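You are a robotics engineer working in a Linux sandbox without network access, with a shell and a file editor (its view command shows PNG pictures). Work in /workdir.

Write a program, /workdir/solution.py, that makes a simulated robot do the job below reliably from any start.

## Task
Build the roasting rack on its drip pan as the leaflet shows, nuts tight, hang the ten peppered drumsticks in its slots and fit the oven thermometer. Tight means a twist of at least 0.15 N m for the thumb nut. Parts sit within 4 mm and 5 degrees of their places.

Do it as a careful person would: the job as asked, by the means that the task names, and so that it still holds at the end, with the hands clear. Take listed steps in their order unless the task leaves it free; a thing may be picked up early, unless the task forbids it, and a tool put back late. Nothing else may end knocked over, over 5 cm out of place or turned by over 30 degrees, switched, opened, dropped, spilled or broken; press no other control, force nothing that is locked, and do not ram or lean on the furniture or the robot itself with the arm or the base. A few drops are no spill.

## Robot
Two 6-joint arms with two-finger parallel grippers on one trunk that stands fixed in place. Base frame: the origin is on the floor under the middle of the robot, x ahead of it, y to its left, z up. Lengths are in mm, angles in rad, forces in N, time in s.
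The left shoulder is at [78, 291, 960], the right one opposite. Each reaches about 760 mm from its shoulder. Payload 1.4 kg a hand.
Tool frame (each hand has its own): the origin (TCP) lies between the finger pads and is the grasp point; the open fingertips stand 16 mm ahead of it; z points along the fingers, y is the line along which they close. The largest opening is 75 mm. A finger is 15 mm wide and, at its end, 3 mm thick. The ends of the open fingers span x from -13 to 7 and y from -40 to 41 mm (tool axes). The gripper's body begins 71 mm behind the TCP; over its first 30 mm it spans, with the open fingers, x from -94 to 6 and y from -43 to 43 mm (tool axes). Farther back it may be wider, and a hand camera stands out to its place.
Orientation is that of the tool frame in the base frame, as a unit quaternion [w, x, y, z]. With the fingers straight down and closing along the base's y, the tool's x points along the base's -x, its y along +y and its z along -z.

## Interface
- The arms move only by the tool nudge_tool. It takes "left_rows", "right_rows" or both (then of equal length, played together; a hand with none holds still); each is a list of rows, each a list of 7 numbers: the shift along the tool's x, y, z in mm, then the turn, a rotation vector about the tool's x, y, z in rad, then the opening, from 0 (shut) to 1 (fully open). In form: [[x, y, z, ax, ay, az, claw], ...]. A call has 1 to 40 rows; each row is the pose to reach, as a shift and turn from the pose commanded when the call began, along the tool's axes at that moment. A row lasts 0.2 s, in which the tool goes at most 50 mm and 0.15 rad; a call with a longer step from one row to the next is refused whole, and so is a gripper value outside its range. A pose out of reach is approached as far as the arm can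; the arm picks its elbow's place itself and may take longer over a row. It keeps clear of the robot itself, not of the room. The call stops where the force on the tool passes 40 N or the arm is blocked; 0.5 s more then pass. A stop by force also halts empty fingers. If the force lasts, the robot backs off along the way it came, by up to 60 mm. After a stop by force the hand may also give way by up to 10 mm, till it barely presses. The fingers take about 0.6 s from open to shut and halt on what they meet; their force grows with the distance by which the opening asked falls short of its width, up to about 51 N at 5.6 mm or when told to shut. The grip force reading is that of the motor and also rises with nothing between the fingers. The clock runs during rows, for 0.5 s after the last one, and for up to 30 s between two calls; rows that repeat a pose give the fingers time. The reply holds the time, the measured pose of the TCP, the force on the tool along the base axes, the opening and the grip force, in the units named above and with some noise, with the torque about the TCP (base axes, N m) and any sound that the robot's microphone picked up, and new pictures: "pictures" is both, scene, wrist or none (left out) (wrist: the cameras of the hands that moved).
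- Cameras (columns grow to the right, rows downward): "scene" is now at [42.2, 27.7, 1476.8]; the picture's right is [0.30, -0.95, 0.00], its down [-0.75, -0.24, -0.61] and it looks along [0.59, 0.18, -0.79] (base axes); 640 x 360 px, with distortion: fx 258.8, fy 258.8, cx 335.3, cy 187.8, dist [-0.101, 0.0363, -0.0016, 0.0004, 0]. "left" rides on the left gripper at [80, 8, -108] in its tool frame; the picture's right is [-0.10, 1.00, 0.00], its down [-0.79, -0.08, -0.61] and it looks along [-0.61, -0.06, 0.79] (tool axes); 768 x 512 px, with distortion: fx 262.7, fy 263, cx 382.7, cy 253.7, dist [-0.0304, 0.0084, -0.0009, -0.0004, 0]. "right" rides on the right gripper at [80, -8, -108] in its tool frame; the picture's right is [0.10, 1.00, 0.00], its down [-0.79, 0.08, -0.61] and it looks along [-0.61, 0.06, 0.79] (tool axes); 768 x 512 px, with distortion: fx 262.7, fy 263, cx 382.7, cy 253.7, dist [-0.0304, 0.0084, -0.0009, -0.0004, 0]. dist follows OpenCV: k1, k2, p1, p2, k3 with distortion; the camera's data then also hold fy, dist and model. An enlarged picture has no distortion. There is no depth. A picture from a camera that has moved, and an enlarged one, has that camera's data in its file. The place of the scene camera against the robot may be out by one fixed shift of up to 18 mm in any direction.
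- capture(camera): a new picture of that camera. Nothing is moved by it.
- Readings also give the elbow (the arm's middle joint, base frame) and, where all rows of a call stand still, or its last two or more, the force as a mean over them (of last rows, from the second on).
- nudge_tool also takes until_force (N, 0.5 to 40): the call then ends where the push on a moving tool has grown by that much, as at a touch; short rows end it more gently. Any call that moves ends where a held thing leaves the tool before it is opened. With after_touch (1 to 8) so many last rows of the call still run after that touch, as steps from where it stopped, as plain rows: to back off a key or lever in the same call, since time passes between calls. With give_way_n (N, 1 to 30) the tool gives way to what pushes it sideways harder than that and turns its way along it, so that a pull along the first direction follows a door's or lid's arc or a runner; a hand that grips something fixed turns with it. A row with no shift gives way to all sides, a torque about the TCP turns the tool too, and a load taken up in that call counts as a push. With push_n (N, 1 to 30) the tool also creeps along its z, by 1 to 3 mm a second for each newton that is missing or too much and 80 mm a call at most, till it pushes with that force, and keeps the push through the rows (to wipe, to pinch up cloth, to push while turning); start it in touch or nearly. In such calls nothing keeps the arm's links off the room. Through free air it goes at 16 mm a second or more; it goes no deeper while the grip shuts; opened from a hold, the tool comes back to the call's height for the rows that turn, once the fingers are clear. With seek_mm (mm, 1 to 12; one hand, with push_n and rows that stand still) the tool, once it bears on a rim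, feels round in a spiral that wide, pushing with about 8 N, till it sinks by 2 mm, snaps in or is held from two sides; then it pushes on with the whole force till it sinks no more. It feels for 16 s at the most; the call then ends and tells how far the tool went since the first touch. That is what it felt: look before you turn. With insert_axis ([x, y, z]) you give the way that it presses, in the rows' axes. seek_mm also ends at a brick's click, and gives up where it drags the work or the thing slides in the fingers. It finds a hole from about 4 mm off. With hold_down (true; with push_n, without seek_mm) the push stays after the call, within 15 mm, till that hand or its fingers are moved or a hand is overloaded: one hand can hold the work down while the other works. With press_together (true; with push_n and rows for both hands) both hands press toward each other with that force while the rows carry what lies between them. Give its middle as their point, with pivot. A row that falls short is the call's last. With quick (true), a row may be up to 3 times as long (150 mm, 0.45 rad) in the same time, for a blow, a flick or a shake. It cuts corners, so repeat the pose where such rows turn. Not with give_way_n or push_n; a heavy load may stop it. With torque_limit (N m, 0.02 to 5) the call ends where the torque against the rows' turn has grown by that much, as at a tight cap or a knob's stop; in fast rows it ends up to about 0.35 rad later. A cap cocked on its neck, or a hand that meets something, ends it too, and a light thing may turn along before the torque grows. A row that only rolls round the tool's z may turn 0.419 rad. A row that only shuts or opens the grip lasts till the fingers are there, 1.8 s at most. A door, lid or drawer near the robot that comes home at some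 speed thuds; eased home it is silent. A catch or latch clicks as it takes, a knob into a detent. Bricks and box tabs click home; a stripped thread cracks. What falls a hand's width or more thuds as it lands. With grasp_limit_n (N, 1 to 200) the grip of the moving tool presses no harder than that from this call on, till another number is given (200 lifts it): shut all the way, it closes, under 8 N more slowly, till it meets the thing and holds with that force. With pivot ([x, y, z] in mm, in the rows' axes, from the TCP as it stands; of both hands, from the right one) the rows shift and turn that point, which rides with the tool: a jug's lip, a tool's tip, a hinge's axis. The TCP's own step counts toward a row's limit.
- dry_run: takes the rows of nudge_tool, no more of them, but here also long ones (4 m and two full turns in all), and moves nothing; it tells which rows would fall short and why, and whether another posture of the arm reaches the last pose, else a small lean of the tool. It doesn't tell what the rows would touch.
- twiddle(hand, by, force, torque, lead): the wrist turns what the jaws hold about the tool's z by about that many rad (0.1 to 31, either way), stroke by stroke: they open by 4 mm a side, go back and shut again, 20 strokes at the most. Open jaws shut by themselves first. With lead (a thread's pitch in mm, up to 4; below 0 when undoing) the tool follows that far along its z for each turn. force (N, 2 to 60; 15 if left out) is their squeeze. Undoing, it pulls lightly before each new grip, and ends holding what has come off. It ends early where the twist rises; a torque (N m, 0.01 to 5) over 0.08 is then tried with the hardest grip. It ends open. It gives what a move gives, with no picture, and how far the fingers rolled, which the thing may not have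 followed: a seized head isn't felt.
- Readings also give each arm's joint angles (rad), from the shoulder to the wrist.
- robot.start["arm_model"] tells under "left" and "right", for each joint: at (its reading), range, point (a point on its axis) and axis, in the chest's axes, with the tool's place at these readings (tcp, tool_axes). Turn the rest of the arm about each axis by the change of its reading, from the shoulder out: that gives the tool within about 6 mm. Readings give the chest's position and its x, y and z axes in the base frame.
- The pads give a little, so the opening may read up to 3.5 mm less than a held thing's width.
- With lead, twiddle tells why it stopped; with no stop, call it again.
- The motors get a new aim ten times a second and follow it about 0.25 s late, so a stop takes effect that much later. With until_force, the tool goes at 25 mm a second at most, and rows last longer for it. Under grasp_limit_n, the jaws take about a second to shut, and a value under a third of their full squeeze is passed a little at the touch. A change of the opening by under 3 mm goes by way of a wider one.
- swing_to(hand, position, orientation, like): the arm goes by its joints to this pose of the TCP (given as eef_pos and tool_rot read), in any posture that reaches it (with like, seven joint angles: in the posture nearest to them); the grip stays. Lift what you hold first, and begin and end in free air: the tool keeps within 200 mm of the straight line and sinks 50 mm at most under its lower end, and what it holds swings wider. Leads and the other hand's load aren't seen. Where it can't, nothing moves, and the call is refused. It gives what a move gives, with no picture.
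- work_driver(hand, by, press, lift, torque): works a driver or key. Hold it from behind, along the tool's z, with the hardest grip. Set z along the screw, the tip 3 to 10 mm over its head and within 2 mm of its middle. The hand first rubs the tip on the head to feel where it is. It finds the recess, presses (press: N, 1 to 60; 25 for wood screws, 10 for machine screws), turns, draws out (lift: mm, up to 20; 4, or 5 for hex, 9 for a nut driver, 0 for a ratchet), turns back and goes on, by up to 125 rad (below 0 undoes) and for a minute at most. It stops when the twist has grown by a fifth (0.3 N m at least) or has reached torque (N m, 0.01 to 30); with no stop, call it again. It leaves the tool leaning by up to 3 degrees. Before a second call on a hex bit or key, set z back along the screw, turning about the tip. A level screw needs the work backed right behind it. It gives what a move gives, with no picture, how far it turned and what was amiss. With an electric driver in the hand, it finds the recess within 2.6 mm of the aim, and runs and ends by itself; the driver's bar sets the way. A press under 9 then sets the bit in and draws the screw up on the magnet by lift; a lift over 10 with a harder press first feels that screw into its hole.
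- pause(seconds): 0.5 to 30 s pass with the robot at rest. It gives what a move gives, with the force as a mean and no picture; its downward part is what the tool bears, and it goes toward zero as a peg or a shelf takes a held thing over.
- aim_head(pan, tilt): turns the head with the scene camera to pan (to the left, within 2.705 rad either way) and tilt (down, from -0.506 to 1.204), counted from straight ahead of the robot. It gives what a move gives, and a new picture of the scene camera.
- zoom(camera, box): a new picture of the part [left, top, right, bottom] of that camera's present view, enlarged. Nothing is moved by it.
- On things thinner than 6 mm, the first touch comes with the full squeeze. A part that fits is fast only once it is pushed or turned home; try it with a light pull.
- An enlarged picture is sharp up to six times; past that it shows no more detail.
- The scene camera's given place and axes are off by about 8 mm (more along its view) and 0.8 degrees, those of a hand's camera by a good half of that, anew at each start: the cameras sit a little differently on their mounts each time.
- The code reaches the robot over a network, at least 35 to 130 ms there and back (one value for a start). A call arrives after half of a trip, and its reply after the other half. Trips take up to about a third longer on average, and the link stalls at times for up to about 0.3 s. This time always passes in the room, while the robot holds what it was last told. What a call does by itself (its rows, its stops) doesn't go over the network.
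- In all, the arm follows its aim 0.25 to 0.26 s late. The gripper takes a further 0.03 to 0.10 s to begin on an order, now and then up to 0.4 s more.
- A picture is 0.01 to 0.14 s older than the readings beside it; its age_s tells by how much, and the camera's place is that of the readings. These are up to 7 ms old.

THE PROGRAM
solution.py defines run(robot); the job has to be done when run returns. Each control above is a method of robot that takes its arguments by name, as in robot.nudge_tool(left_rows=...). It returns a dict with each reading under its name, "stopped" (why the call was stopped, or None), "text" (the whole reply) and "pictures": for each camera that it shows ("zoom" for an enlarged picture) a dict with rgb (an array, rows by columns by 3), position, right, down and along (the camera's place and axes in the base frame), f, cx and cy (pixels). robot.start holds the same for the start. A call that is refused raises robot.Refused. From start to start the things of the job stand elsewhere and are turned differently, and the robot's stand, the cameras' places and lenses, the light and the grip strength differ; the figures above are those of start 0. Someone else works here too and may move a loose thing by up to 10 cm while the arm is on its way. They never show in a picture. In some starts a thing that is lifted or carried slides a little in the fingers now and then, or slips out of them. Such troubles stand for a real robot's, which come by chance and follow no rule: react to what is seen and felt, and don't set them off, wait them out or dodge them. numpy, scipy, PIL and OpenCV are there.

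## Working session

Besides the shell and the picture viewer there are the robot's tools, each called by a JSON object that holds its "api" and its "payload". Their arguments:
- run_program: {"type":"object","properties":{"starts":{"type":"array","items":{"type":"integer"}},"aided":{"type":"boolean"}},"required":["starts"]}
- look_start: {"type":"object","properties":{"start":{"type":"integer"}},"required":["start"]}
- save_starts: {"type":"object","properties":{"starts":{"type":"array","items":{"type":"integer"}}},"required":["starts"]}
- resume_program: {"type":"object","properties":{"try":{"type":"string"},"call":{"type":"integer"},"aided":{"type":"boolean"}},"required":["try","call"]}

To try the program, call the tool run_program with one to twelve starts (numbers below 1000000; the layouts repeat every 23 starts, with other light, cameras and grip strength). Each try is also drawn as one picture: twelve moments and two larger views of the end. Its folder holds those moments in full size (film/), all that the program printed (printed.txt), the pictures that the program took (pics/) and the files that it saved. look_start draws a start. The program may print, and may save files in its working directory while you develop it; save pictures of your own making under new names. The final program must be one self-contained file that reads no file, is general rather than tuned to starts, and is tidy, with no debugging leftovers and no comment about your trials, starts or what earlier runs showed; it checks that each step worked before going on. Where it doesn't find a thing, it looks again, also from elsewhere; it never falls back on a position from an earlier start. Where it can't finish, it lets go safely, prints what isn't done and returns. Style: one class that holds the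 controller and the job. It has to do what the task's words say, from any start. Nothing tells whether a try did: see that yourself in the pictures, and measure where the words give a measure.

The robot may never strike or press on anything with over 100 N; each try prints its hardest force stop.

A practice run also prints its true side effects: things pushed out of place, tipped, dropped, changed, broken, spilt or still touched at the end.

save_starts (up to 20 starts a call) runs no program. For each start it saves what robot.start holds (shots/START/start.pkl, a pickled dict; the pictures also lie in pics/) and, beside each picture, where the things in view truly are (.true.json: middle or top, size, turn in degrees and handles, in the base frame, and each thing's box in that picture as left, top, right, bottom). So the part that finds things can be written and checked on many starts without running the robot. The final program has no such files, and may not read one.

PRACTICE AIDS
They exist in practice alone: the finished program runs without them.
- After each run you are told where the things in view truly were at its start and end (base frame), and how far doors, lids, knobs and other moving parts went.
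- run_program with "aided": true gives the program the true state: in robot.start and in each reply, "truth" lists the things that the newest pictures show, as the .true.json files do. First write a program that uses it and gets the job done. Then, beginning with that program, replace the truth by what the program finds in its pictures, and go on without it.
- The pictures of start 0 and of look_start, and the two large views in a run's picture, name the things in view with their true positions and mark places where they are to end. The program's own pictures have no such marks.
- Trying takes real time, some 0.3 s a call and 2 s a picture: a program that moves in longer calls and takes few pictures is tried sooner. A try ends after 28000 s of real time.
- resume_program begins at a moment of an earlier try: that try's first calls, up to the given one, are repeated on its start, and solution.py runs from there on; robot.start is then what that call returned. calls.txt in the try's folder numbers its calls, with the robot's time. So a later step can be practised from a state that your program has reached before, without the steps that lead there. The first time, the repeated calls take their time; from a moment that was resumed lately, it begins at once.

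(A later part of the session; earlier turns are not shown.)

```bash
cd /workdir/src; cat c_parts.py
```

```text
# The parts. Each has its z axis along its length, pointing up once it is fitted.

def leg_edges(eye, step):
    corners = np.array([[1, 1], [-1, 1], [-1, -1], [1, -1]]) * LEG_HALF
    edges = [line_edges((*corner, 0), (*corner, LEG_LENGTH), int(30 / step) + 2) for corner in corners
             if ((eye[:2] - corner) * corner > 0).any()]
    for z, shows in ((0, eye[2] < 0), (LEG_LENGTH, eye[2] > LEG_LENGTH)):
        end = rectangle_edges((0, 0, z), (LEG_HALF, LEG_HALF), step)
        edges.append(end[faces(eye, end) | shows])
    tip = LEG_LENGTH + STUD_LENGTH
    stud = turned_edges(((LEG_LENGTH + 2, 2.9), (tip, 2.9)), eye, step, ((tip, 2.9),))
    return np.vstack(edges + [stud])


def turned_edges(profile, eye, step, rings):
    """What shows from the eye of a turned shape: the outline of its (height, radius) profile, and these rings."""
    heights, radii = np.array(profile, float).T
    edges = [np.zeros((0, 6))] + [ring_edges((0, 0, z), radius, int(6 * radius / step) + 4) for z, radius in rings]
    for (low, inner), (high, outer) in zip(profile, profile[1:]):
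        cosine = (inner + (eye[2] - low) * (outer - inner) / max(high - low, 1e-3)) / max(np.hypot(*eye[:2]), 1e-3)
        if high - low > 1 and abs(cosine) < 1:
            for angle in np.arctan2(eye[1], eye[0]) + np.array([-1, 1]) * np.arccos(cosine):
                outward = np.array([np.cos(angle), np.sin(angle), 0])
                edges.append(line_edges(inner * outward + low * UP, outer * outward + high * UP, int((high - low) / step) + 1))
    edges = np.vstack(edges)
    sight = eye - edges[:, :3]
    passed = edges[:, None, :3] + (sight / np.linalg.norm(sight, axis=1)[:, None])[:, None] * np.geomspace(1.5, 110, 22)[:, None]
    width = np.interp(passed[..., 2], heights, radii, left=0, right=0)
    hidden = (np.hypot(passed[..., 0], passed[..., 1]) < width - 0.3) & (passed[..., 2] < heights[-1] - 0.1)
    edges = edges[~hidden.any(1)]
    # Edges that fall together in the picture count once.
    across = unit(np.cross(eye, UP + 1e-3))
    cells = edges[:, :3] @ np.c_[across, np.cross(across, unit(eye))] // (0.8 * step)
    return edges[np.unique(cells @ [1, 1000], return_index=True)[1]]


def turned(profile, rings, flatness=1.0):
    """The outline function of a turned shape, which may be flattened along its x axis."""
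    sizes = np.array([flatness, 1, 1])
    return lambda eye, step: turned_edges(profile, eye / sizes, step, rings) * np.tile(sizes, 2)


def plate_edges(eye, step):
    outline = plate_outline(3 * step)
    boss = turned_edges(((0, BOSS_RADIUS), (BOSS_HEIGHT, BOSS_RADIUS)), eye, step, ((BOSS_HEIGHT, BOSS_RADIUS),))
    return np.vstack([outline[~faces(eye, outline)], boss] + [ring_edges((*corner, 0), 4, 10) for corner in CORNERS])


def socket_edges(eye, step):
    return np.vstack([rectangle_edges((0, 0, 0), (half, half), step) for half in (10.5, 6.6)])


def best_guess(random, sight, tips, misses):
    """The change of a part's place that is most likely to let its tips in, after they were stopped at these offsets.

    The place is least sure along the line of sight."""
    if not misses:
        return np.zeros(6)
    along = unit(sight * [1, 1, 0])
    spread = np.array([np.r_[1.0 * along, 0, 0, 0], np.r_[0.65 * np.cross(UP, along), 0, 0, 0], [0, 0, 0, 0, 0, 0.003]])
    changes = random.normal(size=(1500, 3)) * random.choice([1, 1, 2.2], (1500, 1)) @ spread
    offsets = changes[:, None, :2] + changes[:, None, 5:] * np.cross(UP, tips)[:, :2]

    def chances(tried):
        return 0.85 * np.exp(-np.linalg.norm(offsets - tried[:, None], axis=-1).max(-1) ** 4)

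    return changes[np.argmax(chances(offsets[:300]) @ np.prod(1 - chances(np.array(misses)), 0))]


def grey(colour):
    return (colour[..., 1] > 0.85 * colour[..., 0]) & (colour[..., 2] > 0.85 * colour[..., 1])


def pale(colour):
    bright = colour[..., 1] > 0.6 * np.percentile(colour[..., 1], 99)
    return bright & (colour[..., 1] > 0.75 * colour[..., 0]) & (colour[..., 2] > 0.73 * colour[..., 1])


def red(colour):
    return (colour[..., 1] < 0.75 * colour[..., 0]) & (colour[..., 2] > 0.8 * colour[..., 1])


def holds_on(solids, grips, spins=(0,)):
    """Ways to hold a part, as tool poses in its frame, in runs of leans from 0 to 350 degrees.

    A grip is: which solid, the height on the axis, the width there, how far ahead of the TCP it lies, a cost,
    and the degrees by which the jaws are tilted toward the part's axis, if they are. Shut hard, jaws that are
    aslant square the part up."""
    rows, about, lean = grid(np.arange(len(grips)), np.array(spins) * DEG, np.arange(0, 360, 10) * DEG)
    solid, height, width, depth, cost, tilt = np.array([(*grip, 0)[:6] for grip in grips], float)[rows].T
    takes, tools = (frame(height[:, None] * UP, spin(0, each * DEG) @ pointing(about, lean)) @ frame(-depth[:, None] * UP)
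                    for each in (tilt, np.round(tilt / 90) * 90))
    for k, tool in enumerate(takes):
        balls = gripper_balls("left", width[k] + 3)
        others = [box(frame((0, 0, z)), half, radius) for j, (z, half, radius) in enumerate(solids) if j != solid[k]]
        own = [box(frame((0, 0, z)), half, radius) for z, half, radius in solids]
        centres = placed(tool, balls[:, :3])
        gaps = np.where(balls[:, 2] < -60, distances(centres, own) - 4, distances(centres, others)) - balls[:, 3]
        cost[k] += np.inf if gaps.min() < 2 else 0
    return Record(takes=takes, tools=tools, heights=height, widths=width, costs=cost, aslant=tilt % 90 != 0)


def planned(part, hold, tool, end, place, final):
    """A move: a part is taken at a tool pose and brought, at another, to a place. The holds of both hands are counted through."""
    holds = part.kind.holds
    hand, hold = divmod(hold, len(holds.costs))
    return Record(part=part, hand=HANDS[hand], height=holds.heights[hold], width=holds.widths[hold],
                  tool=tool, end=end, place=place, final=final)


def end_on(kind, holds):
    """Whether a hand's camera sees a part, at these poses in the tool frame, along its axis, so that its tilt does not show."""
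    return np.abs(unit(placed(inverse(holds), [CAMERA_PLACE])[..., 0, :] - kind.middle * UP)[..., 2]) > 0.89


def kind_of(name, solids, grips=((0, 0, 0, 0, 0),), spins=(0,), **traits):
    usual = dict(count=1, alike=24, landmark=0, squeeze=200, lift=40, depth=16, hover=16, tries=7, tolerance=4, on_top=True, plain=0.33,
                 distinct=0.33)
    return Record(name=name, solids=solids, holds=holds_on(solids, grips, spins), **{**usual, **traits})


# outline: its edges as seen from a place. solids: swollen boxes (height of the middle, half sizes, swelling).
# tint: a colour that makes up the share 'tinted' within reach of the height 'middle' on its axis; busy: the reach
# within which it shows edges. rests: the tilts, in degrees, at which it can lie, with the height of that middle and
# the headings that look different; wobble: how far off such a tilt it may be. alike: into how many like sectors a
# turn about its axis falls. landmark: one in how many of its edges helps to place a camera while it is loose.
# squeeze and lift: the force and the height with which it is picked up.
# depth: how far it slips into its place; mouth: the edges of what it slips into or over; hover: the gap from which
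# it is lined up, so many tries at the most. doubt: the spread of its pose once it is in its place; tolerance: how far off that it may be seen;
# on_top: whether only what shows of it over the plate counts there; plain, distinct: the least score with which it shows there, and loose.
LEG = kind_of("leg", count=4, outline=leg_edges, solids=((75, (6, 6, 75), 0.5), (156, (0, 0, 7), 2)),
              tint=grey, middle=148, reach=6, tinted=0.2, busy=5, landmark=1,
              rests=((90, 6, range(0, 360, 5)),), wobble=0.008, alike=4,
              grips=((0, 115, 12, 6, 0), (0, 100, 12, 11, 0.5), (0, 85, 12, 11, 1)), weight=0.15, lift=72,
              depth=SOCKET_TOP - PAN_FLOOR, mouth=socket_edges, hover=38, doubt=(2, 2, 3, 0.008, 0.008, 0.02), tolerance=7,
              on_top=False, plain=0.17)
# The hand's camera has to see a held leg's foot.
LEG.holds.costs += np.clip(np.arccos(unit(inverse(LEG.holds.tools)[:, :3, 3] - CAMERA_PLACE) @ CAMERA_AXIS) / DEG - 34, 0, 6) ** 2 / 4
PLATE = kind_of("plate", outline=plate_edges, solids=((-1.5, (156, 68, 0), 2), (12, (0, 0, 4), 12)),
                tint=grey, middle=0, reach=60, tinted=0.75, busy=8, landmark=1,
                rests=((0, 14, range(0, 180, 3)),), wobble=0.008, alike=2,
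                grips=((1, 16, 24, 6, 0),), spins=range(0, 180, 45), weight=0.8, doubt=(0.7, 0.7, 2, 0.012, 0.012, 0.005))
NUT = kind_of("nut", count=4, solids=((7.5, (4, 4, 0), 8),),
              outline=turned(((0, 7.9), (5.6, 7.9), (5.6, 11.9), (14, 11.9), (14.8, 11)), ((0, 3.25), (0, 7.9), (5.7, 11.9), (14.8, 10.95), (14.8, 3.25))),
              middle=10, rests=((0, 10, [0]), (90, 12, range(0, 360, 20)), (180, 5, [0]), (57.5, 12.2, range(0, 360, 15))), wobble=0.04,
              grips=((0, 10, 24, 9, 0), (0, 10, 24, 11.5, 1.2), (0, 10, 24, 14, 3), (0, 7.5, 15, 9, 4, 90), (0, 7.5, 15, 9, 4, -90)),
              weight=0.03, depth=6.7, mouth=turned(((-13, 2.85), (-1, 2.85), (0, 2.2)), ((-13, 4), (0, 2.2))),
              doubt=(0.7, 0.7, 3, 0.003, 0.003, 0.01))
DRUMSTICK = kind_of("drumstick", count=10,
                    outline=turned(((-114, 8), (-108, 16.7), (-98, 21.4), (-86, 23.4), (-74, 22.2), (-62, 18.7), (-48, 14), (-34, 9.5),
                                    (-22, 7.4), (-8, 6.9), (-1, 7), (0, 11), (3.5, 14.2), (11.7, 14.2), (16, 10.5)),
                                   ((-114, 8), (0, 11), (16, 10.5)), 0.855),
                    solids=((8, (4, 4, 0), 9), (-20, (0, 0, 16), 7), (-55, (0, 0, 5), 15), (-86, (0, 0, 5), 22)),
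                    tint=pale, middle=-80, reach=12, tinted=0.5, busy=16, landmark=5,
                    rests=((93, 18.5, range(0, 360, 6)),), wobble=0.008,
                    grips=[(0, KNUCKLE, 28, 8, 2 * np.sqrt(abs(tilt)), tilt) for tilt in (0, 15, -15, 27, -27)], weight=0.1, squeeze=4.5, lift=6,
                    doubt=(2, 7, 0.4, 0.012, 0.012, 0.25), tolerance=2.8, plain=0.27)
# A drumstick has least far to swing in the fingers if its thick end lies on the camera's side.
DRUMSTICK.holds.costs += 8 * (DRUMSTICK.holds.tools[:, 2, 0] > 0)
THERMOMETER = kind_of("thermometer", solids=((33, (0, 0, 31), 2.5), (73, (13, 13, 0), 7)),
                      outline=turned(((0, 0.5), (4, 2), (66, 2), (68, 22), (79.2, 22)), ((68, 22), (79.2, 22), (80.3, 19.7))),
                      tint=grey, middle=73, reach=22, tinted=0.05, busy=14, distinct=0.39,
                      rests=((72, 23, range(0, 360, 8)), (90, 22, range(0, 360, 8)), (180, 7, [0]), (63, 28, range(0, 360, 8)),
                             (160, 13, range(0, 360, 30))), wobble=0.05,
                      grips=((1, 74, 44, 6, 0), (1, 74, 44, 12, 0.8), (0, 55, 4, 12, 2), (0, 45, 4, 9, 0.5), (0, 25, 4, 9, 1),
                             (0, 8, 4, 11, 3), *((0, abs(tilt) - 3, 4, 13, abs(tilt) / 3, tilt) for tilt in (-28, -21, 21, 28))),
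                      weight=0.04, lift=80,
                      depth=STEM_LENGTH, mouth=turned(((-BOSS_HEIGHT, BOSS_RADIUS), (0, BOSS_RADIUS)), ((0, BOSS_RADIUS), (0, 2.6))),
                      hover=14, tries=3, doubt=(0.8, 0.8, 2.5, 0.02, 0.02, 0.01))
THERMOMETER.holds.costs += 3 * end_on(THERMOMETER, inverse(THERMOMETER.holds.tools))
POST = kind_of("post", outline=turned(((0, 12), (70, 12)), ((70, 12), (70, 3.5))), solids=((32, (3, 3, 28), 10),),
               tint=red, middle=68, reach=8, tinted=0.3, busy=8, landmark=3, rests=((0, 68, [0]),), wobble=0.005)

# Where a leg can stand: in the holders moulded on the mat, and in the pan's sockets.
HOLDERS, SOCKETS = frame(np.array(grid((-35, 30), (-335, -400), [MAT_TOP])).T), frame(np.c_[CORNERS, np.full(4, PAN_FLOOR)])
# The leaflet's steps: each part with its place on the pan.
STEPS = ([(LEG, socket) for socket in SOCKETS] + [(PLATE, frame((0, 0, PLATE_TOP)))]
         + [(NUT, frame((*corner, PLATE_TOP))) for corner in CORNERS]
         + [(DRUMSTICK, frame((x, y, PLATE_TOP), spin(2, np.pi / 2))) for y in (SLOT_SEAT, -SLOT_SEAT) for x in SLOTS]
         + [(THERMOMETER, frame((0, 0, PLATE_TOP + BOSS_HEIGHT - STEM_LENGTH)))])


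def part_at(kind, pose, fitted=False):
    return Record(kind=kind, pose=pose, fitted=fitted, tight=False, allowance=0)


def resting_spread(kind):
    return np.diag([3.5, 3.5, {"nut": 2.5, "drumstick": 0.5}.get(kind.name, 1), kind.wobble, kind.wobble, 0.07]) ** 2


def part_edges(kind, pose, eye, step):
    return edges_at(pose, kind.outline(placed(inverse(pose), [eye])[0], step))


def part_boxes(kind, pose):
    return [box(pose @ frame((0, 0, z)), half, radius) for z, half, radius in kind.solids]


def part_balls(kind, pose):
    balls = []
    for z, half, radius in kind.solids:
        slim = max(half[:2]) < 8
        spans = [np.zeros(1) if slim and axis < 2 else np.linspace(-size, size, int(np.ceil(size / (6 if slim else 14))) + 1)
                 for axis, size in enumerate(half)]
        centres = placed(pose, np.array(grid(*spans)).T + z * UP)
        balls.append(np.c_[centres, np.full(len(centres), radius + slim * 1.2 * half[0])])
    return np.vstack(balls)


def surroundings(kind, pose, margin):
    """Points that enclose a part, with a margin."""
    balls = part_balls(kind, pose)
    return (balls[:, None, :3] + np.vstack([np.eye(3), -np.eye(3)]) * (balls[:, None, 3:] + margin)).reshape(-1, 3)


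def knuckle_of(poses):
    return poses[..., :3, 3] + KNUCKLE * poses[..., :3, 2]


def hanging(knuckles, across):
    """The poses of drumsticks that swing down from their knuckles about these axes."""
    forward = unit(np.cross(across, UP))
    axes = np.stack([forward, across, np.cross(forward, across)], -1)
    return frame(knuckles - KNUCKLE * axes[..., 2], axes)


def swung(view, pose):
    """A held drumstick's pose in the tool frame, swung and shifted between the pads to where the view shows it."""
    swing, aside, slip = grid(np.arange(-48, 49, 3) * DEG, np.arange(-12, 13, 3) * DEG, np.arange(-6, 7, 3))
    knuckles = knuckle_of(pose) + slip[:, None] * np.cross((0, 1, 0), CAMERA_AXIS)
    poses = frame(knuckles, spin(0, aside) @ spin(1, swing) @ pose[:3, :3]) @ frame(-KNUCKLE * UP)
    scores = pose_scores(view, edge_field(view.soft, 2.5), DRUMSTICK, poses)
    return poses[np.argmax(scores - 0.06 * np.hypot(swing, 2 * aside) - 0.004 * np.abs(slip))]


def knuckle_holds(knuckles, headings, leans):
    return frame(knuckles, pointing(headings, leans)) @ frame((0, 0, -8))


def nut_holds(nut, headings, lean):
    """Tool poses round an upright nut, at which the fingertips stay just above its underside."""
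    return frame(nut[:3, 3] + (5 + 7 * np.cos(lean) + 8 * np.sin(lean)) * UP, pointing(headings, lean)) @ frame((2, 0, -9))


def middle_of(kind, poses):
    return poses[..., :3, 3] + kind.middle * poses[..., :3, 2]


def posed(kind, middles, axes):
    return frame(middles - kind.middle * axes[..., 2], axes)


def moved_about_middle(kind, pose, change):
    return posed(kind, middle_of(kind, pose) + change[..., :3], turn(change[..., 3:]) @ pose[..., :3, :3])


def rested(kind, pose):
    """The pose, tilted about its middle to the nearest way of resting."""
    tilt = np.arccos(np.clip(pose[2, 2], -1, 1))
    nearest = min((rest[0] * DEG for rest in kind.rests), key=lambda rest: abs(rest - tilt))
    return moved_about_middle(kind, pose, np.r_[0, 0, 0, (nearest - tilt) * unit(np.cross(UP, pose[:3, 2]))])


def pose_scores(view, field, kind, poses, step=5):
    """How well the part, at each of these poses, explains edges in the view."""
    eyes = ((view.pose[:3, 3] - poses[:, :3, 3])[:, None] @ poses[:, :3, :3])[:, 0]
    sectors = np.round(5 * eyes / np.linalg.norm(eyes, axis=1)[:, None]) @ [1, 16, 256]
    scores = np.zeros(len(poses))
    for sector in np.unique(sectors):
        group = sectors == sector
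        scores[group] = edge_scores(view, field, edges_at(poses[group], kind.outline(eyes[group].mean(0), step)))
    return scores


def fit_part(views, kind, pose, spread, boxes=(), reaches=(5, 3, 2)):
    """Fits a part's pose, of which the spread is given about its middle, to its edges in the views."""
    outlines = {}
    for view in views:
        edges = kind.outline(placed(inverse(pose), [view.pose[:3, 3]])[0], 2.5)
        outlines[id(view)] = edges[in_sight(view.pose[:3, 3], placed(pose, edges[:, :3]), boxes)]
    fit = fit_edges(views, lambda change, view: edges_at(moved_about_middle(kind, pose, change), outlines[id(view)]), spread, reaches)
    fit.pose = moved_about_middle(kind, pose, fit.values)
    return fit


def apart(kind, poses, scores, gap, most):
    """The best poses, no two of which are alike."""
    ends = np.hstack([middle_of(kind, poses), 30 * poses[:, :3, 2]])
    chosen, scores = [], scores.copy()
    while len(chosen) < most and scores.max(initial=-1) > 0:
        chosen.append(np.argmax(scores))
        scores[np.linalg.norm(ends - ends[chosen[-1]], axis=1) < gap] = -1
    return poses[chosen]


def search(view, kind, spots, random, most):
    """Parts that rest at any of these spots on the ground, as fits, the best first."""
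    if not len(spots):
        return []
    scale = view.focal / np.median(np.linalg.norm(spots - view.pose[:3, 3], axis=1))
    if kind is NUT:
        return search_nuts(view, spots, scale, random, most + 2)
    field, shown = edge_field(view.soft, max(1, 0.9 * scale)), view.mask == 0
    tinted = cv2.GaussianBlur((kind.tint(view.soft + 4) & shown).astype(np.float32), (0, 0), kind.reach * scale / 2)
    busy = cv2.GaussianBlur(np.linalg.norm(field, axis=2) * shown, (0, 0), kind.busy * scale)
    likely = ((tinted > kind.tinted) & (busy > 0.03 + 0.5 / kind.busy) | (len(spots) < 600)).astype(np.uint8)
    poses = []
    for tilt, height, headings in kind.rests:
        pixels = project(view, spots + height * UP)
        middles = spots[(sample(likely, pixels) > 0) & in_view(view, pixels)] + height * UP
        poses += [posed(kind, middles, spin(2, heading * DEG) @ spin(1, tilt * DEG)) for heading in headings]
    poses = np.concatenate(poses)
    if not len(poses):
        return []
    poses = apart(kind, poses, pose_scores(view, edge_field(view.soft, 2 * scale), kind, poses, 9), 14, 6 * most + 24)
    for size in (1, 0.5):
        tried = moved_about_middle(kind, poses[:, None], size * random.normal(size=(len(poses), 40, 6)) * [2, 2, 0, 0, 0, 0.05])
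        scores = pose_scores(view, field, kind, tried.reshape(-1, 4, 4)).reshape(-1, 40)
        poses = tried[np.arange(len(poses)), scores.argmax(1)]
    fits = [fit_part([view], kind, pose, resting_spread(kind), (), (3, 2, 2)) for pose in apart(kind, poses, scores.max(1), 10, 2 * most + 6)]
    for fit in fits:
        fit.score = pose_scores(view, field, kind, fit.pose[None], 2.5)[0]
    return sorted(fits, key=lambda fit: -fit.score - 0.4 * fit.share)


def search_nuts(view, spots, scale, random, most):
    """The same for nuts, at a scale in pixels per mm. Each patch of brass is tried in every way of resting."""
    brass = cv2.GaussianBlur(np.clip(np.log((view.soft[..., 1] + 3) / (view.soft[..., 2] + 3)), 0.3, 1.3), (0, 0), 0.5 * scale)
    rough, fine = edge_field(np.float32(40 * scale) * brass[..., None], scale), edge_field(view.soft * np.float32(max(1, scale / 3)), max(1, scale / 2))
    pixels = project(view, spots + 9 * UP)
    patches = sample(cv2.GaussianBlur(brass, (0, 0), 5 * scale) - cv2.GaussianBlur(brass, (0, 0), 14 * scale), pixels) * in_view(view, pixels)
    fits = []
    while len(fits) < most and patches.max() > 0.06:
        away = np.linalg.norm(pixels - pixels[patches.argmax()], axis=1) / scale
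        near = spots[np.argsort(away)[:min(200, (away < 11).sum())]]
        poses = np.array([posed(NUT, near + height * UP, spin(2, heading * DEG) @ spin(1, tilt * DEG))
                          for tilt, height, headings in NUT.rests for heading in headings])
        for field, size in ((rough, 0.8), (fine, 0.4), (fine, 0)):
            scores = pose_scores(view, field, NUT, poses.reshape(-1, 4, 4), 2.5).reshape(poses.shape[:2])
            poses = poses[np.arange(len(poses)), scores.argmax(1)]
            poses = moved_about_middle(NUT, poses[:, None], size * random.normal(size=(len(poses), 60, 6)) * [2, 2, 0, 0, 0, 0.12])
        tried = [fit_part([view], NUT, pose, resting_spread(NUT)) for pose in poses[np.argsort(-scores.max(1))[:14], 0]]
        for fit in tried:
            fit.score = pose_scores(view, fine, NUT, fit.pose[None], 2.5)[0] + patches.max() - 0.2
        fits.append(max(tried, key=lambda fit: fit.score + fit.share))
        patches[away < 17] = 0
    return sorted(fits, key=lambda fit: -fit.score)


def refit(view, kind, pose, spread, boxes, random):
    """Fits a part that should be near a pose, also if it is some way off."""
    fit = fit_part([view], kind, pose, spread, boxes)
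    for stages in (((2, 3), (0.8, 2), (0.4, 1.2)), ((5, 5), (2, 3), (0.8, 2), (0.4, 1.2))):
        if fit.share < 0.85:
            changes = np.zeros((1, 6))
            for size, blur in stages:
                changes = changes[random.integers(len(changes), size=800)] + size * random.multivariate_normal(np.zeros(6), spread, 800)
                scores = pose_scores(view, edge_field(view.soft, blur * view.scale), kind, moved_about_middle(kind, pose, changes))
                changes = changes[np.argsort(-scores)[:20]]
            second = fit_part([view], kind, moved_about_middle(kind, pose, changes[0]), 2 * spread, boxes, (4, 3, 2))
            oddness = np.sqrt(changes[0] @ np.linalg.solve(spread, changes[0]))
            fit = second if second.share > fit.share + 0.04 + 0.018 * oddness else fit
    return fit


def fit_in_place(view, kind, pose, boxes, random):
    """Fits a part that should be in its place on the rack; the fit also has a score of how plainly it shows."""
    eye, doubt = view.pose[:3, 3], np.array(kind.doubt)

    def shown(at):
        edges = part_edges(kind, at, eye, 2)
        return edges[in_sight(eye, edges[:, :3], boxes) & (edges[:, 2] > PLATE_TOP - 2 if kind.on_top else True)]

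    edges, shifts = shown(pose), random.uniform(-3, 3, (1500, 3)) * doubt[:3]
    if len(edges) < 12:
        return Record(pose=pose, score=0)
    for blur in (1.4, 0.7):
        field = edge_field(view.soft, blur * view.scale)
        scores = edge_scores(view, field, edges_at(frame(shifts), edges[::len(edges) // 150 + 1])) - 0.003 * np.linalg.norm(shifts, axis=1)
        best = shifts[np.argsort(-scores)[:20]]
        shifts = best[random.integers(20, size=400)] + random.normal(size=(400, 3)) * np.minimum(doubt[:3] / 2, 1)
    fit = fit_part([view], kind, shifted(pose, best[0]), np.minimum(doubt, 2), boxes, (3, 2, 2))
    fit.score = edge_scores(view, field, shown(fit.pose)[None])[0]
    if kind is DRUMSTICK:
        # The knuckle is lighter than the plate between the slots.
        spots = placed(fit.pose, ring_edges((0, 0, 14), 7, 24)[:, :3]), np.array(grid(pose[0, 3] + np.array([-27, 27]), pose[1, 3] * np.linspace(0.4, 1.3, 9), [PLATE_TOP])).T
        knuckle, plate = (np.median(sample(view.soft, project(view, each))[:, 1]) for each in spots)
        fit.score *= knuckle > 1.08 * plate
    return fit


def standing_leg(view, stand, play):
    """The pose of a leg at a stand, in which it can lean by so much; None if it does not show. Only its top is grey: its sides mirror."""
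    edges = LEG.outline(placed(inverse(stand), [view.pose[:3, 3]])[0], 1.5)
    poses = stand @ frame(axes=turn(np.array(grid(*[np.arange(-play, play + 0.001, 0.004)] * 2, [0])).T))
    tops = placed(poses, np.array(grid((-4, 0, 4), (-4, 0, 4), [LEG_LENGTH])).T)
    poses = poses[grey(sample(view.soft, project(view, tops)) + 4).mean(1) > 0.75]
    on_top, field = edges[:, 2] > LEG_LENGTH - 1, edge_field(view.soft, 1)
    scores = sum(edge_scores(view, field, edges_at(poses, edges[some])) for some in (on_top, ~on_top & (edges[:, 2] > 35)))
    return poses[scores.argmax()] if scores.max(initial=0) > 0.5 else None


def lying_leg(view, pose):
    """A lying leg's pose, with the stud at the end where it shows; None unless it is grey all along and, but for the pan, not beside."""
    along = placed(pose, np.linspace(8, LEG_LENGTH - 8, 16)[:, None] * UP) + 5 * UP
    flanks = (along[:, None] + np.array([[-18], [18]]) * np.cross(UP, pose[:3, 2])).reshape(-1, 3)
    inside, beside = (grey(sample(view.soft, project(view, each)) + 4) for each in (along, flanks))
    if inside.mean() < 0.75 or (beside & ~over_pan(flanks)).mean() > 0.3:
        return None
    shifts = frame(np.array(grid(np.arange(-1, 1.1), np.arange(-2, 2.1), np.arange(-3, 3.1))).T)
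    both, scores = [pose, pose @ frame(LEG_LENGTH * UP, spin(0, np.pi))], []
    for each in both:
        edges = LEG.outline(placed(inverse(each), [view.pose[:3, 3]])[0], 1.5)
        scores.append(edge_scores(view, edge_field(view.soft, 1), edges_at(each @ shifts, edges[edges[:, 2] > LEG_LENGTH + 1])).max())
    return both[np.argmax(scores)]


def traced_to_foot(view, hold):
    """A held leg's pose, turned between the pads till its foot lies where its near face is first seen to end."""
    edges = part_edges(LEG, hold, view.pose[:3, 3], 0.6)
    across = (np.abs(edges[:, 4]) > 0.7) & (np.abs(edges[:, 1] - hold[1, 3]) < 4)
    foot = edges[across & (np.abs(placed(inverse(hold), edges[:, :3])[:, 2]) < 0.1), :3]
    if not len(foot):
        return hold
    turns = frame((0, 0, 8), spin(1, np.arange(-0.13, 0.1, 0.002))) @ frame((0, 0, -8))
    colours = sample(view.soft, project(view, placed(turns, foot))).mean(1)
    steps = colours[9:-3] - colours[3:-9]
    sudden = np.flatnonzero(np.linalg.norm(2 * steps - colours[12:] + colours[:-12], axis=1) > 5.5)
    if not len(sudden):
        return hold
    return turns[6 + sudden[0] + np.argmax(np.linalg.norm(steps[sudden[0]:sudden[0] + 14], axis=1))] @ hold


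def find_leaflet(view):
    """The pose of the leaflet, a grey card that leans back on the yellow wood behind the mat."""
    x, y, yaw = grid(np.arange(195, 300, 4), np.arange(-120, 121, 4), np.arange(-21, 22, 1.5) * DEG)
    poses = frame(np.c_[x, y, np.full(len(x), TABLE_TOP + 2)], spin(2, yaw) @ spin(1, -60 * DEG))
    field = edge_field(np.log(view.soft + 10) @ np.float32([[150], [0], [-150]]), 1.5)
    return poses[np.argmax(edge_scores(view, field, edges_at(poses, rectangle_edges((148, 0, 0), (148, 210), 30))))]


def finger_boxes(opening):
    """The fingers, in the tool frame."""
    return [block((back, side * (opening / 2 + 1) - (side < 0) * thick, low), (7, side * (opening / 2 + 1) + (side > 0) * thick, high))
            for side in (-1, 1) for low, high, back, thick in ((0, 15, -12, 3), (-15, 0, -25, 6), (-40, -15, -45, 12))]


RACK = corners_of((-170, -95, PAN_FLOOR), (170, 95, PLATE_TOP + 20))
UNSEEN = ("ground", "pan", "leaflet", "robot", "unexplored")
FIXTURES = UNSEEN + ("holders", "sockets")
```

```bash
cd /workdir/src; cat d_arm.py h_job.py z_run.py
```

```text
class Trouble(Exception):
    """A step that did not work."""


class RackBuilder:
    def __init__(self, robot):
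        self.robot, self.troubles = robot, (Trouble, robot.Refused)
        self.random = np.random.default_rng(1)
        self.site = self.mat = self.leaflet = self.head_error = np.eye(4)
        self.gains = {camera: np.ones(3) for camera in HANDS + ("scene",)}
        self.obstacles = {}
        self.parts, self.vain_spots = [], []
        self.arms = {hand: Record(errors=ERROR_PRIOR[0].copy(), covariance=np.diag(ERROR_PRIOR[1] ** 2),
                                  opening=FULL_OPENING, direction=np.zeros(6), trim=np.zeros((2, 6)), seen_at=None,
                                  in_step=True, aim=np.eye(4), spurned=[], routes=[], part=None, hold=None, grip_width=None,
                                  source=None, lifted=None) for hand in HANDS}
        self.note(robot.start)
        for hand, arm in self.arms.items():
            arm.command = arm.read
            arm.mount = inverse(arm.read) @ camera_pose(robot.start["pictures"][hand])

    # The arms' readings, and where the arms truly are

    def call(self, control, **arguments):
        return self.note(getattr(self.robot, control)(**arguments))

    def note(self, reply):
        for hand, arm in self.arms.items():
            if hand + "_eef_pos" in reply:
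                axes = Rotation.from_quat(np.roll(reply[hand + "_tool_rot"], -1)).as_matrix()
                arm.read = frame(reply[hand + "_eef_pos"], axes)
                arm.width = reply[hand + "_gripper_width"]
                arm.force, arm.torque = np.array(reply[hand + "_ft_force"]), np.array(reply[hand + "_wrist_torque"])
        return reply

    def load(self, hand):
        part = self.arms[hand].part
        return 0.0 if part is None else part.kind.weight

    def held(self, hand, tools=None):
        """The held part's pose, now or at these tool poses."""
        arm = self.arms[hand]
        tools = self.tool(hand) if tools is None else tools
        return hanging(knuckle_of(tools @ arm.hold), tools[..., :3, 1]) if arm.part.kind is DRUMSTICK else tools @ arm.hold

    def motor_joints(self, hand):
        return joints_for(shifted(self.arms[hand].read, -SHOULDER[hand]))

    def lead(self, hand):
        """How far each joint's command is ahead of the joint."""
        return joints_for(shifted(self.arms[hand].command, -SHOULDER[hand])) - self.motor_joints(hand)

    def joint_errors(self, hand, joints, lead, errors=None):
        errors = self.arms[hand].errors if errors is None else errors
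        offset, sag, slack, lag, passing = errors[:30].reshape(5, 6)
        torques = gravity_torques(joints, self.load(hand))
        return offset + passing + sag * torques + slack * np.tanh(torques / 0.1) + lag * np.tanh(lead / 0.003)

    def joints(self, hand, errors=None):
        joints = self.motor_joints(hand)
        return joints + self.joint_errors(hand, joints, self.lead(hand), errors)

    def shoulder(self, hand, errors=None):
        errors = self.arms[hand].errors if errors is None else errors
        return inverse(self.site) @ frame(SHOULDER[hand] + errors[SHOULDER_SHIFT])

    def tool(self, hand, errors=None):
        return self.shoulder(hand, errors) @ link_frames(self.joints(hand, errors))[-1]

    def camera(self, hand, errors=None):
        errors = self.arms[hand].errors if errors is None else errors
        return self.tool(hand, errors) @ nudged(self.arms[hand].mount, errors[MOUNT])

    def solve(self, hand, poses):
        return joints_for(inverse(self.shoulder(hand)) @ poses)

    def margin(self, hand, joints):
        return np.minimum(joint_margin(joints), joint_margin(joints - self.arms[hand].errors[:6]))

    def reachable(self, hand, way):
        """A way from where the tool is, as far as the arm can follow it."""
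        margins = self.margin(hand, self.solve(hand, way))
        return way[np.cumprod(margins >= min(0.02, margins[0])).astype(bool)]

    # Planning

    def boxes(self, skip=()):
        """The things around, without the fixtures of these names and without these parts."""
        boxes = [each for name, group in self.obstacles.items() if name not in skip for each in group]
        for part in self.parts:
            if part.pose is not None and not any(part is other for other in skip):
                boxes += part_boxes(part.kind, part.pose)
        return boxes

    def clearance(self, hand, joints, boxes, opening, graded=False):
        """For each set of joint angles: the least gap between the boxes and the arm with its load.

        Graded, the load is left out, and a gap counts for less the farther it is from the fingertips."""
        frames, part = self.shoulder(hand) @ np.array(link_frames(joints)), self.arms[hand].part
        groups = [(frames[link], balls) for link, balls in ARM_BALLS + ((6, gripper_balls(hand, opening)),)]
        if part is not None and not graded:
            groups.append((self.held(hand, frames[6]), part_balls(part.kind, np.eye(4))))
        centres = np.concatenate([placed(poses, balls[:, :3]) for poses, balls in groups], -2)
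        gaps = distances(centres, boxes) - np.concatenate([balls[:, 3] for _, balls in groups])
        if graded:
            gaps /= 1 + np.minimum(np.linalg.norm(centres - placed(frames[6], [(0, 0, 12)]), axis=-1), 200) / 70
        return gaps.min(-1)

    def strain(self, hand, ways, boxes, opening, least=2.0, spare=0.07):
        """How tight each way, a stack of tool poses, is for the arm; infinite where it cannot be taken.

        A way that begins near a pose at which the arm has just met with trouble counts as tighter."""
        joints = self.solve(hand, ways)
        margin = self.margin(hand, joints).min(-1)
        room = np.where(margin > spare, 8.0, -1)
        for k in range(ways.shape[1]):
            left = np.flatnonzero(room > least)
            for some in np.array_split(left, len(left) // 500 + 1) if len(left) else ():
                room[some] = np.minimum(room[some], self.clearance(hand, joints[some, k], boxes, opening, graded=True))
        awkward = 0.25 * np.abs(joints[:, 0, 4:]).sum(1) + 2 * np.exp(-np.maximum(margin, 0) / 0.12) + 25 * (margin < 0.07)
        for pose in self.arms[hand].spurned:
            awkward += 4 * np.exp(-((((ways[:, 0] - pose) / [0.4, 0.4, 0.4, 150]) ** 2).sum((1, 2))))
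        return np.where(room > least, 6 / np.maximum(room, 0.5) + awkward, np.inf)

    def route(self, hand, goal, gaps=(16, 6, 6, 3)):
        """Corner points, as joint angles, of a way to the goal that keeps the first of these gaps with which one is found."""
        lever = np.array([450, 450, 400, 250, 170, 110])
        ends = np.array([self.joints(hand), goal])
        around = self.boxes(), max(self.arms[hand].opening, self.arms[hand].width)
        tightness = self.clearance(hand, ends, *around) - 1.5

        def free(joints):
            away = np.linalg.norm((joints[:, None] - ends) * lever, axis=2)
            return self.clearance(hand, joints, *around) > np.minimum(gaps[0], (tightness + gaps[0] / 270 * away).min(1))

        def passable(a, b):
            return free(np.linspace(a, b, int(np.linalg.norm((b - a) * lever) / 18) + 3)).all()

        if passable(*ends):
            return ends
        scatter = self.random.normal(size=(400, 6)) * self.random.choice([40, 80, 160], (400, 1)) / lever
        nodes = ends[0] + (ends[1] - ends[0]) * np.clip(self.random.uniform(-0.4, 1.4, (400, 1)), 0, 1) + scatter
        tools = link_frames(np.linspace(*ends, 5))[-1]
        back, out, up = (each[:, None] for each in grid((0, 50), (0, 70), (25, 50, 90, 130, 170, 220)))
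        lifted = shifted(tools[:, None], up * UP - back * tools[:, None, :3, 2] + out * np.array([1, 0, 0]))
        nodes = np.vstack([joints_for(lifted.reshape(-1, 4, 4)), nodes, *self.arms[hand].routes[-4:]])
        nodes = nodes[self.margin(hand, nodes) > 0.07]
        nodes = np.vstack([ends, nodes[free(nodes)]])
        lengths = np.linalg.norm((nodes[:, None] - nodes) * lever, axis=2) + 40
        checked = set()
        for _ in range(400):
            previous = dijkstra(lengths, indices=1, return_predecessors=True)[1]
            way = [0]
            while way[-1] > 1 or len(way) == 1:
                way.append(previous[way[-1]])
            if way[-1] != 1:
                break
            for a, b in zip(way, way[1:]):
                if (a, b) not in checked and not passable(nodes[a], nodes[b]):
                    lengths[a, b] = lengths[b, a] = np.inf
                    break
                checked.add((a, b))
            else:
                return nodes[way]
        if len(gaps) > 1:
            return self.route(hand, goal, gaps[1:])
        raise Trouble("no free way for the %s arm" % hand)

    # Moving

    def send(self, hand, commands, **options):
        """Plays commanded tool poses, given in the base frame."""
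        arm = self.arms[hand]
        limit = np.array([48, 0.145]) * (3 if options.get("quick") else 1)
        poses = [arm.command]
        for pose in commands:
            step = np.linalg.norm(difference(pose, poses[-1]).reshape(2, 3), axis=1)
            poses.extend(between(poses[-1], pose, int((step / limit).max()) + 1))
        poses = np.array(poses[1:])
        while len(poses):
            relative = inverse(arm.command) @ poses[:40]
            turns = turn_of(relative[:, :3, :3])
            count = np.argmax(np.r_[np.linalg.norm(turns, axis=1) > 2.8, True])
            rows = np.c_[relative[:, :3, 3], turns, np.full(len(turns), arm.opening / FULL_OPENING)][:count]
            reply = self.call("nudge_tool", **{hand + "_rows": rows.tolist()}, **options)
            arm.command, poses = poses[count - 1], poses[count:]
            if reply["stopped"] or "short" in reply["text"]:
                arm.command, arm.in_step = arm.read, False
                raise Trouble("the %s arm was stopped: %s" % (hand, reply["stopped"] or "it cannot get there"))

    def follow(self, hand, path, learn=0.3, opening=None, onward=False, **options):
        """Goes along true joint angles, leading each joint by its friction and its errors, and learns a share of its miss.

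        An opening is set first. Onward, a joint is only turned round where the path itself turns it."""
        arm, load = self.arms[hand], self.load(hand)
        if np.isnan(path).any():
            raise Trouble("a way leaves the %s arm's reach" % hand)
        if not arm.in_step:
            self.get_in_step(hand)
        start = last = path[0] if onward else self.joints(hand)
        directions = []
        for joints in path:
            moving = np.abs(joints - last) > 4e-4
            arm.direction, last = np.where(moving, np.sign(joints - last), arm.direction), np.where(moving, joints, last)
            directions.append(arm.direction)
        directions = np.array(directions)
        motors = path - self.joint_errors(hand, path - arm.errors[:6], directions)
        motors += directions * friction_play(gravity_torques(motors, load)) + load_lead(motors, load)
        motors += np.where(directions > 0, arm.trim[1], arm.trim[0])
        commands = list(shifted(link_frames(motors)[-1], SHOULDER[hand]))
        if opening not in (None, arm.opening):
            arm.opening, commands = opening, [arm.command] + commands
        self.send(hand, commands, **options)
        if learn and arm.in_step:
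            miss = np.clip(path[-1] - self.joints(hand), -0.02, 0.02) * (np.abs(path - start).max(0) > 4e-4)
            arm.trim[(arm.direction > 0).astype(int), np.arange(6)] += learn * miss
            arm.trim = np.clip(arm.trim, -0.03, 0.03)

    def get_in_step(self, hand):
        """After a stop the commanded pose is unknown; this sets it anew."""
        arm = self.arms[hand]
        joints, sign = self.motor_joints(hand), MIRROR[hand]
        like = [sign * joints[0], joints[1], 0, joints[2], joints[3], sign * joints[4] + np.pi / 2, sign * joints[5]]
        pose = arm.read
        try:
            self.call("swing_to", hand=hand, position=pose[:3, 3].tolist(), like=[float(v) for v in like],
                      orientation=np.roll(Rotation.from_matrix(pose[:3, :3]).as_quat(), 1).tolist())
            arm.command, arm.in_step = pose, True
        except self.robot.Refused:
            arm.in_step = False

    def travel(self, hand, goal, pace=1.0):
        """Takes the tool to a pose, or the arm to joint angles, through free air."""
        goal = goal if goal.ndim == 1 else self.solve(hand, goal)
        if self.margin(hand, goal) < 0.01:
            raise Trouble("a pose is out of the %s arm's reach" % hand)
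        self.arms[hand].aim = self.shoulder(hand) @ link_frames(goal)[-1]
        corners, path = self.route(hand, goal), []
        self.arms[hand].routes.append(corners)
        for a, b in zip(corners, corners[1:]):
            tools = link_frames(np.linspace(a, b, 9))[-1]
            steps = np.array([np.linalg.norm(difference(*pair).reshape(2, 3), axis=1) for pair in zip(tools, tools[1:])])
            path.extend(a + (b - a) * eased(int(8 * (steps / [44, 0.13]).max() / pace) + 1)[:, None])
        self.follow(hand, np.array(path + path[-1:]))

    def glide(self, hand, goal):
        """Goes along a straight line if that is free, which keeps the jaws level."""
        joints = self.solve(hand, between(self.tool(hand), goal, 16))
        if self.margin(hand, joints).min() > 0.03 and self.clearance(hand, joints, self.boxes(), self.arms[hand].width).min() > 2:
            self.slide(hand, goal, step=24)
        else:
            self.travel(hand, goal, pace=0.6)

    def slide(self, hand, goal, step=12.0, learn=0.3):
        """Takes the tool along a straight line."""
        start = self.tool(hand)
        length, angle = np.linalg.norm(difference(goal, start).reshape(2, 3), axis=1)
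        path = self.solve(hand, between(start, goal, int(max(length, angle * 300) / step) + 1))
        if self.margin(hand, path)[-1] < 0:
            raise Trouble("a line leaves the %s arm's reach" % hand)
        self.follow(hand, np.vstack([path[0] + 0.7 * (self.joints(hand) - path[0]), path]), learn)

    def settle(self, hand, goal, tolerance, tips=((0, 0, 10),), tries=3, height=1.0):
        """Creeps down to a pose, each joint from one side only, until these points of the tool are where the goal has them."""
        end, above = self.solve(hand, shifted(goal, np.array([[0], [5]]) * UP))
        sides = np.where(np.abs(above - end) < 1e-5, -self.arms[hand].direction, np.sign(above - end))
        path = end + sides * np.maximum(np.abs(above - end), 0.007) * np.r_[1, np.linspace(1, 0, 9)][:, None]
        for _ in range(tries):
            self.follow(hand, path, learn=0.7)
            if np.linalg.norm((placed(goal, tips) - placed(self.tool(hand), tips)) * [1, 1, height], axis=1).max() < tolerance:
                break

    def plumb(self, hand, tool, start, end, step=2.5):
        """Goes straight down or up from one height over a tool pose to another."""
        heights = np.linspace(start, end, int(abs(end - start) / step) + 2)
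        self.follow(hand, self.solve(hand, shifted(tool, heights[:, None] * UP)), learn=0, onward=True)

    def set_jaws(self, hand, opening, force=None):
        """Opens the jaws to a width, or shuts them with a force; returns the width that they reach."""
        arm = self.arms[hand]
        arm.opening = float(np.clip(opening, 0, FULL_OPENING))
        self.send(hand, [arm.command], **({} if force is None else {"grasp_limit_n": force}))
        return arm.width

    def park(self, but=None):
        """Takes the arms out of the way, but for one."""
        for hand in HANDS:
            resting = np.array([-MIRROR[hand] * 1.1, -0.1, 1.55, 1.1, 0, 0])
            if hand != but and np.abs(self.joints(hand) - resting).max() > 0.15:
                self.travel(hand, resting)


    # The job

    def get_ready(self):
        """Finds the kit and measures the errors of both arms."""
        self.parts, self.obstacles = [], {}
        for hand in HANDS:
            pose = self.tool(hand)
            pose[2, 3] = max(pose[2, 3], 1005)
            self.slide(hand, pose, step=30)
        self.park()
        self.find_site()
        self.place_room()
        self.overview((PLATE, DRUMSTICK, LEG, POST, THERMOMETER, NUT))
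        self.obstacles["unexplored"] = [block((-210, -600, 700), (600, 600, 920))]
        for hand in HANDS:
            self.calibrate(hand)
            self.park()
        del self.obstacles["unexplored"]
        self.place_room()

    def make_room(self):
        """Takes nuts that lie close to the pan, where the rack would bar the way to them, to a free place."""
        for _ in range(6):
            close = [nut for nut in self.known(NUT) if distances(nut.pose[None, :3, 3], self.obstacles["pan"])[0] < 38]
            move = close and self.move_aside(close[0], frame((0, 0, MAT_TOP)))
            if not move:
                break
            if self.pick_up(move):
                self.set_down(move.hand, move.end, move.place)
        self.forget(self.known(NUT))

    def push_in(self, kind, goal):
        """Fits a leg, a nut or the thermometer, which go into their places from above."""
        hand, tool = self.bring(kind, goal)
        self.mate(hand, goal, tool)
        self.confirm(self.let_go(hand, goal, fitted=True), goal)

    def fit_plate(self, goal):
        """Puts the plate over the four studs, with the head's camera watching it; where a stud stops it, it is tried elsewhere."""
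        on_studs, misses = shifted(goal, STUD_LENGTH * UP), []
        hand, tool = self.bring(PLATE, goal)
        self.travel(hand, shifted(self.carrying(hand, on_studs, tool), 24 * UP))
        view = self.face(RACK)
        self.sight_plate(hand, view)
        for _ in range(25):
            aim = nudged(on_studs, best_guess(self.random, goal[:3, 3] - view.pose[:3, 3], HOLES, misses))
            for _ in range(4):
                tool = self.carrying(hand, aim, tool)
                self.settle(hand, shifted(tool, 5 * UP), 0, tries=1)
                holes = self.sight_plate(hand, view)
                if np.linalg.norm((holes - placed(aim, HOLES) - 5 * UP) * [1, 1, 0.2], axis=1).max() < 0.75:
                    break
            misses.append((holes - placed(on_studs, HOLES))[:, :2])
            self.plumb(hand, tool, 5, -10)
            if self.sight_plate(hand, view)[:, 2].max() < on_studs[2, 3] - 5:
                self.plumb(hand, tool, -10, -STUD_LENGTH - 6, step=4)
                self.confirm(self.let_go(hand, goal, fitted=True), goal)
                self.forget(self.known(THERMOMETER))
                return
            self.plumb(hand, tool, -10, 14, step=5)
        raise Trouble("the plate does not go over the studs")

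    def hang_drumstick(self, goal):
        """Gets a drumstick to hang straight, slides its shank into the slot from the side, and sets its knuckle down on the plate."""
        hand, tool = self.bring(DRUMSTICK, goal)
        arm, outward = self.arms[hand], np.array([0, np.sign(goal[1, 3]), 0])
        if np.linalg.norm(self.held(hand)[:3, 3] - goal[:3, 3]) < 35:
            tool = self.carrying(hand, goal, self.tool(hand))
        else:
            tool = self.straightened(hand, goal, tool)
            self.glide(hand, shifted(tool, 62 * outward + 16 * UP))
            if (tool @ arm.hold)[2, 2] < np.cos(8 * DEG):
                for squeeze in (LOOSE_SQUEEZE, LOOSE_SQUEEZE, DRUMSTICK.squeeze):
                    self.set_jaws(hand, 0, squeeze)
            tool = self.straightened(hand, goal, tool)
            if (tool @ arm.hold)[2, 2] < np.cos(14 * DEG):
                raise Trouble("a drumstick hangs askew")
            self.slide(hand, shifted(tool, 38 * outward + 16 * UP), step=8)
        # Let go, a drumstick that hangs askew slides toward its thick end; any drumstick tends to slide outward.
        aim = shifted(tool, 20 * (tool @ arm.hold)[:3, 2] * [1, 1, 0] - 0.7 * outward)

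        def miss():
            return np.linalg.norm(knuckle_of((self.tool(hand) - aim) @ arm.hold)[:2])

        for lift in (15, 19, 12, 17):
            self.slide(hand, shifted(tool, lift * UP), step=6)
            self.look(hand)
            if miss() < 11:
                self.settle(hand, shifted(aim, 1.5 * UP), 1.0, [knuckle_of(arm.hold)], height=0.5)
                self.check_grip(hand)
                if miss() < 5:
                    return self.confirm(self.let_go(hand, frame(goal[:3, 3], spin(2, heading_of(tool))), fitted=True), goal)
                self.slide(hand, shifted(self.tool(hand), 15 * UP), step=6)
            self.slide(hand, shifted(tool, 38 * outward + 18 * UP), step=8)
        raise Trouble("a drumstick does not go into its slot")

    def done(self, kind, goal):
        part = self.occupant(kind, goal)
        return part is not None and (kind is not NUT or part.tight)

    def fit(self, kind, goal):
        """Does one step of the leaflet."""
        if self.occupant(kind, goal):
            self.confirm(self.occupant(kind, goal), goal)
        elif kind in (PLATE, DRUMSTICK, THERMOMETER) and self.missing(kind):
            self.reclaim(kind, goal)
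        if not self.occupant(kind, goal):
            self.find((NUT, THERMOMETER) if kind is NUT else (kind,))
            if kind is PLATE:
                self.fit_plate(goal)
            elif kind is DRUMSTICK:
                self.hang_drumstick(goal)
            else:
                self.push_in(kind, shifted(goal, THREAD_LENGTH * UP) if kind is NUT else goal)
        if kind is NUT:
            self.tighten(self.occupant(NUT, goal), goal)

    def inspect(self):
        """Looks over the finished rack; a part that is not in its place goes off the record of what is done."""
        for kind, goal in STEPS[len(CORNERS):]:
            self.confirm(self.occupant(kind, goal), goal)
        self.park()

    def insist(self, step, *arguments):
        """Does a step, and after a trouble clears the hands and does it again."""
        for arm in self.arms.values():
            arm.spurned = []
        for attempts_left in reversed(range(ATTEMPTS)):
            try:
                return step(*arguments)
            except self.troubles:
                self.recover()
                if not attempts_left:
                    raise

    def complete(self):
        for kind, goal in STEPS:
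            if not self.done(kind, goal):
                self.insist(self.fit, kind, goal)

    def work(self):
        try:
            self.insist(self.get_ready)
            with suppress(*self.troubles):
                self.insist(self.make_room)
            self.complete()
            for _ in range(ATTEMPTS):
                with suppress(*self.troubles):
                    self.inspect()
                    print("The rack is built, with its nuts tight, the drumsticks hung and the thermometer fitted.")
                    return
                self.complete()
            raise Trouble("the rack does not pass its last inspection")
        except self.troubles as trouble:
            left = [kind.name for kind, goal in STEPS if not self.done(kind, goal)]
            print("Stopped, since %s. Not done: %s." % (trouble, ", ".join("%d %s" % (left.count(name), name) for name in dict.fromkeys(left))))


def run(robot):
    RackBuilder(robot).work()
```

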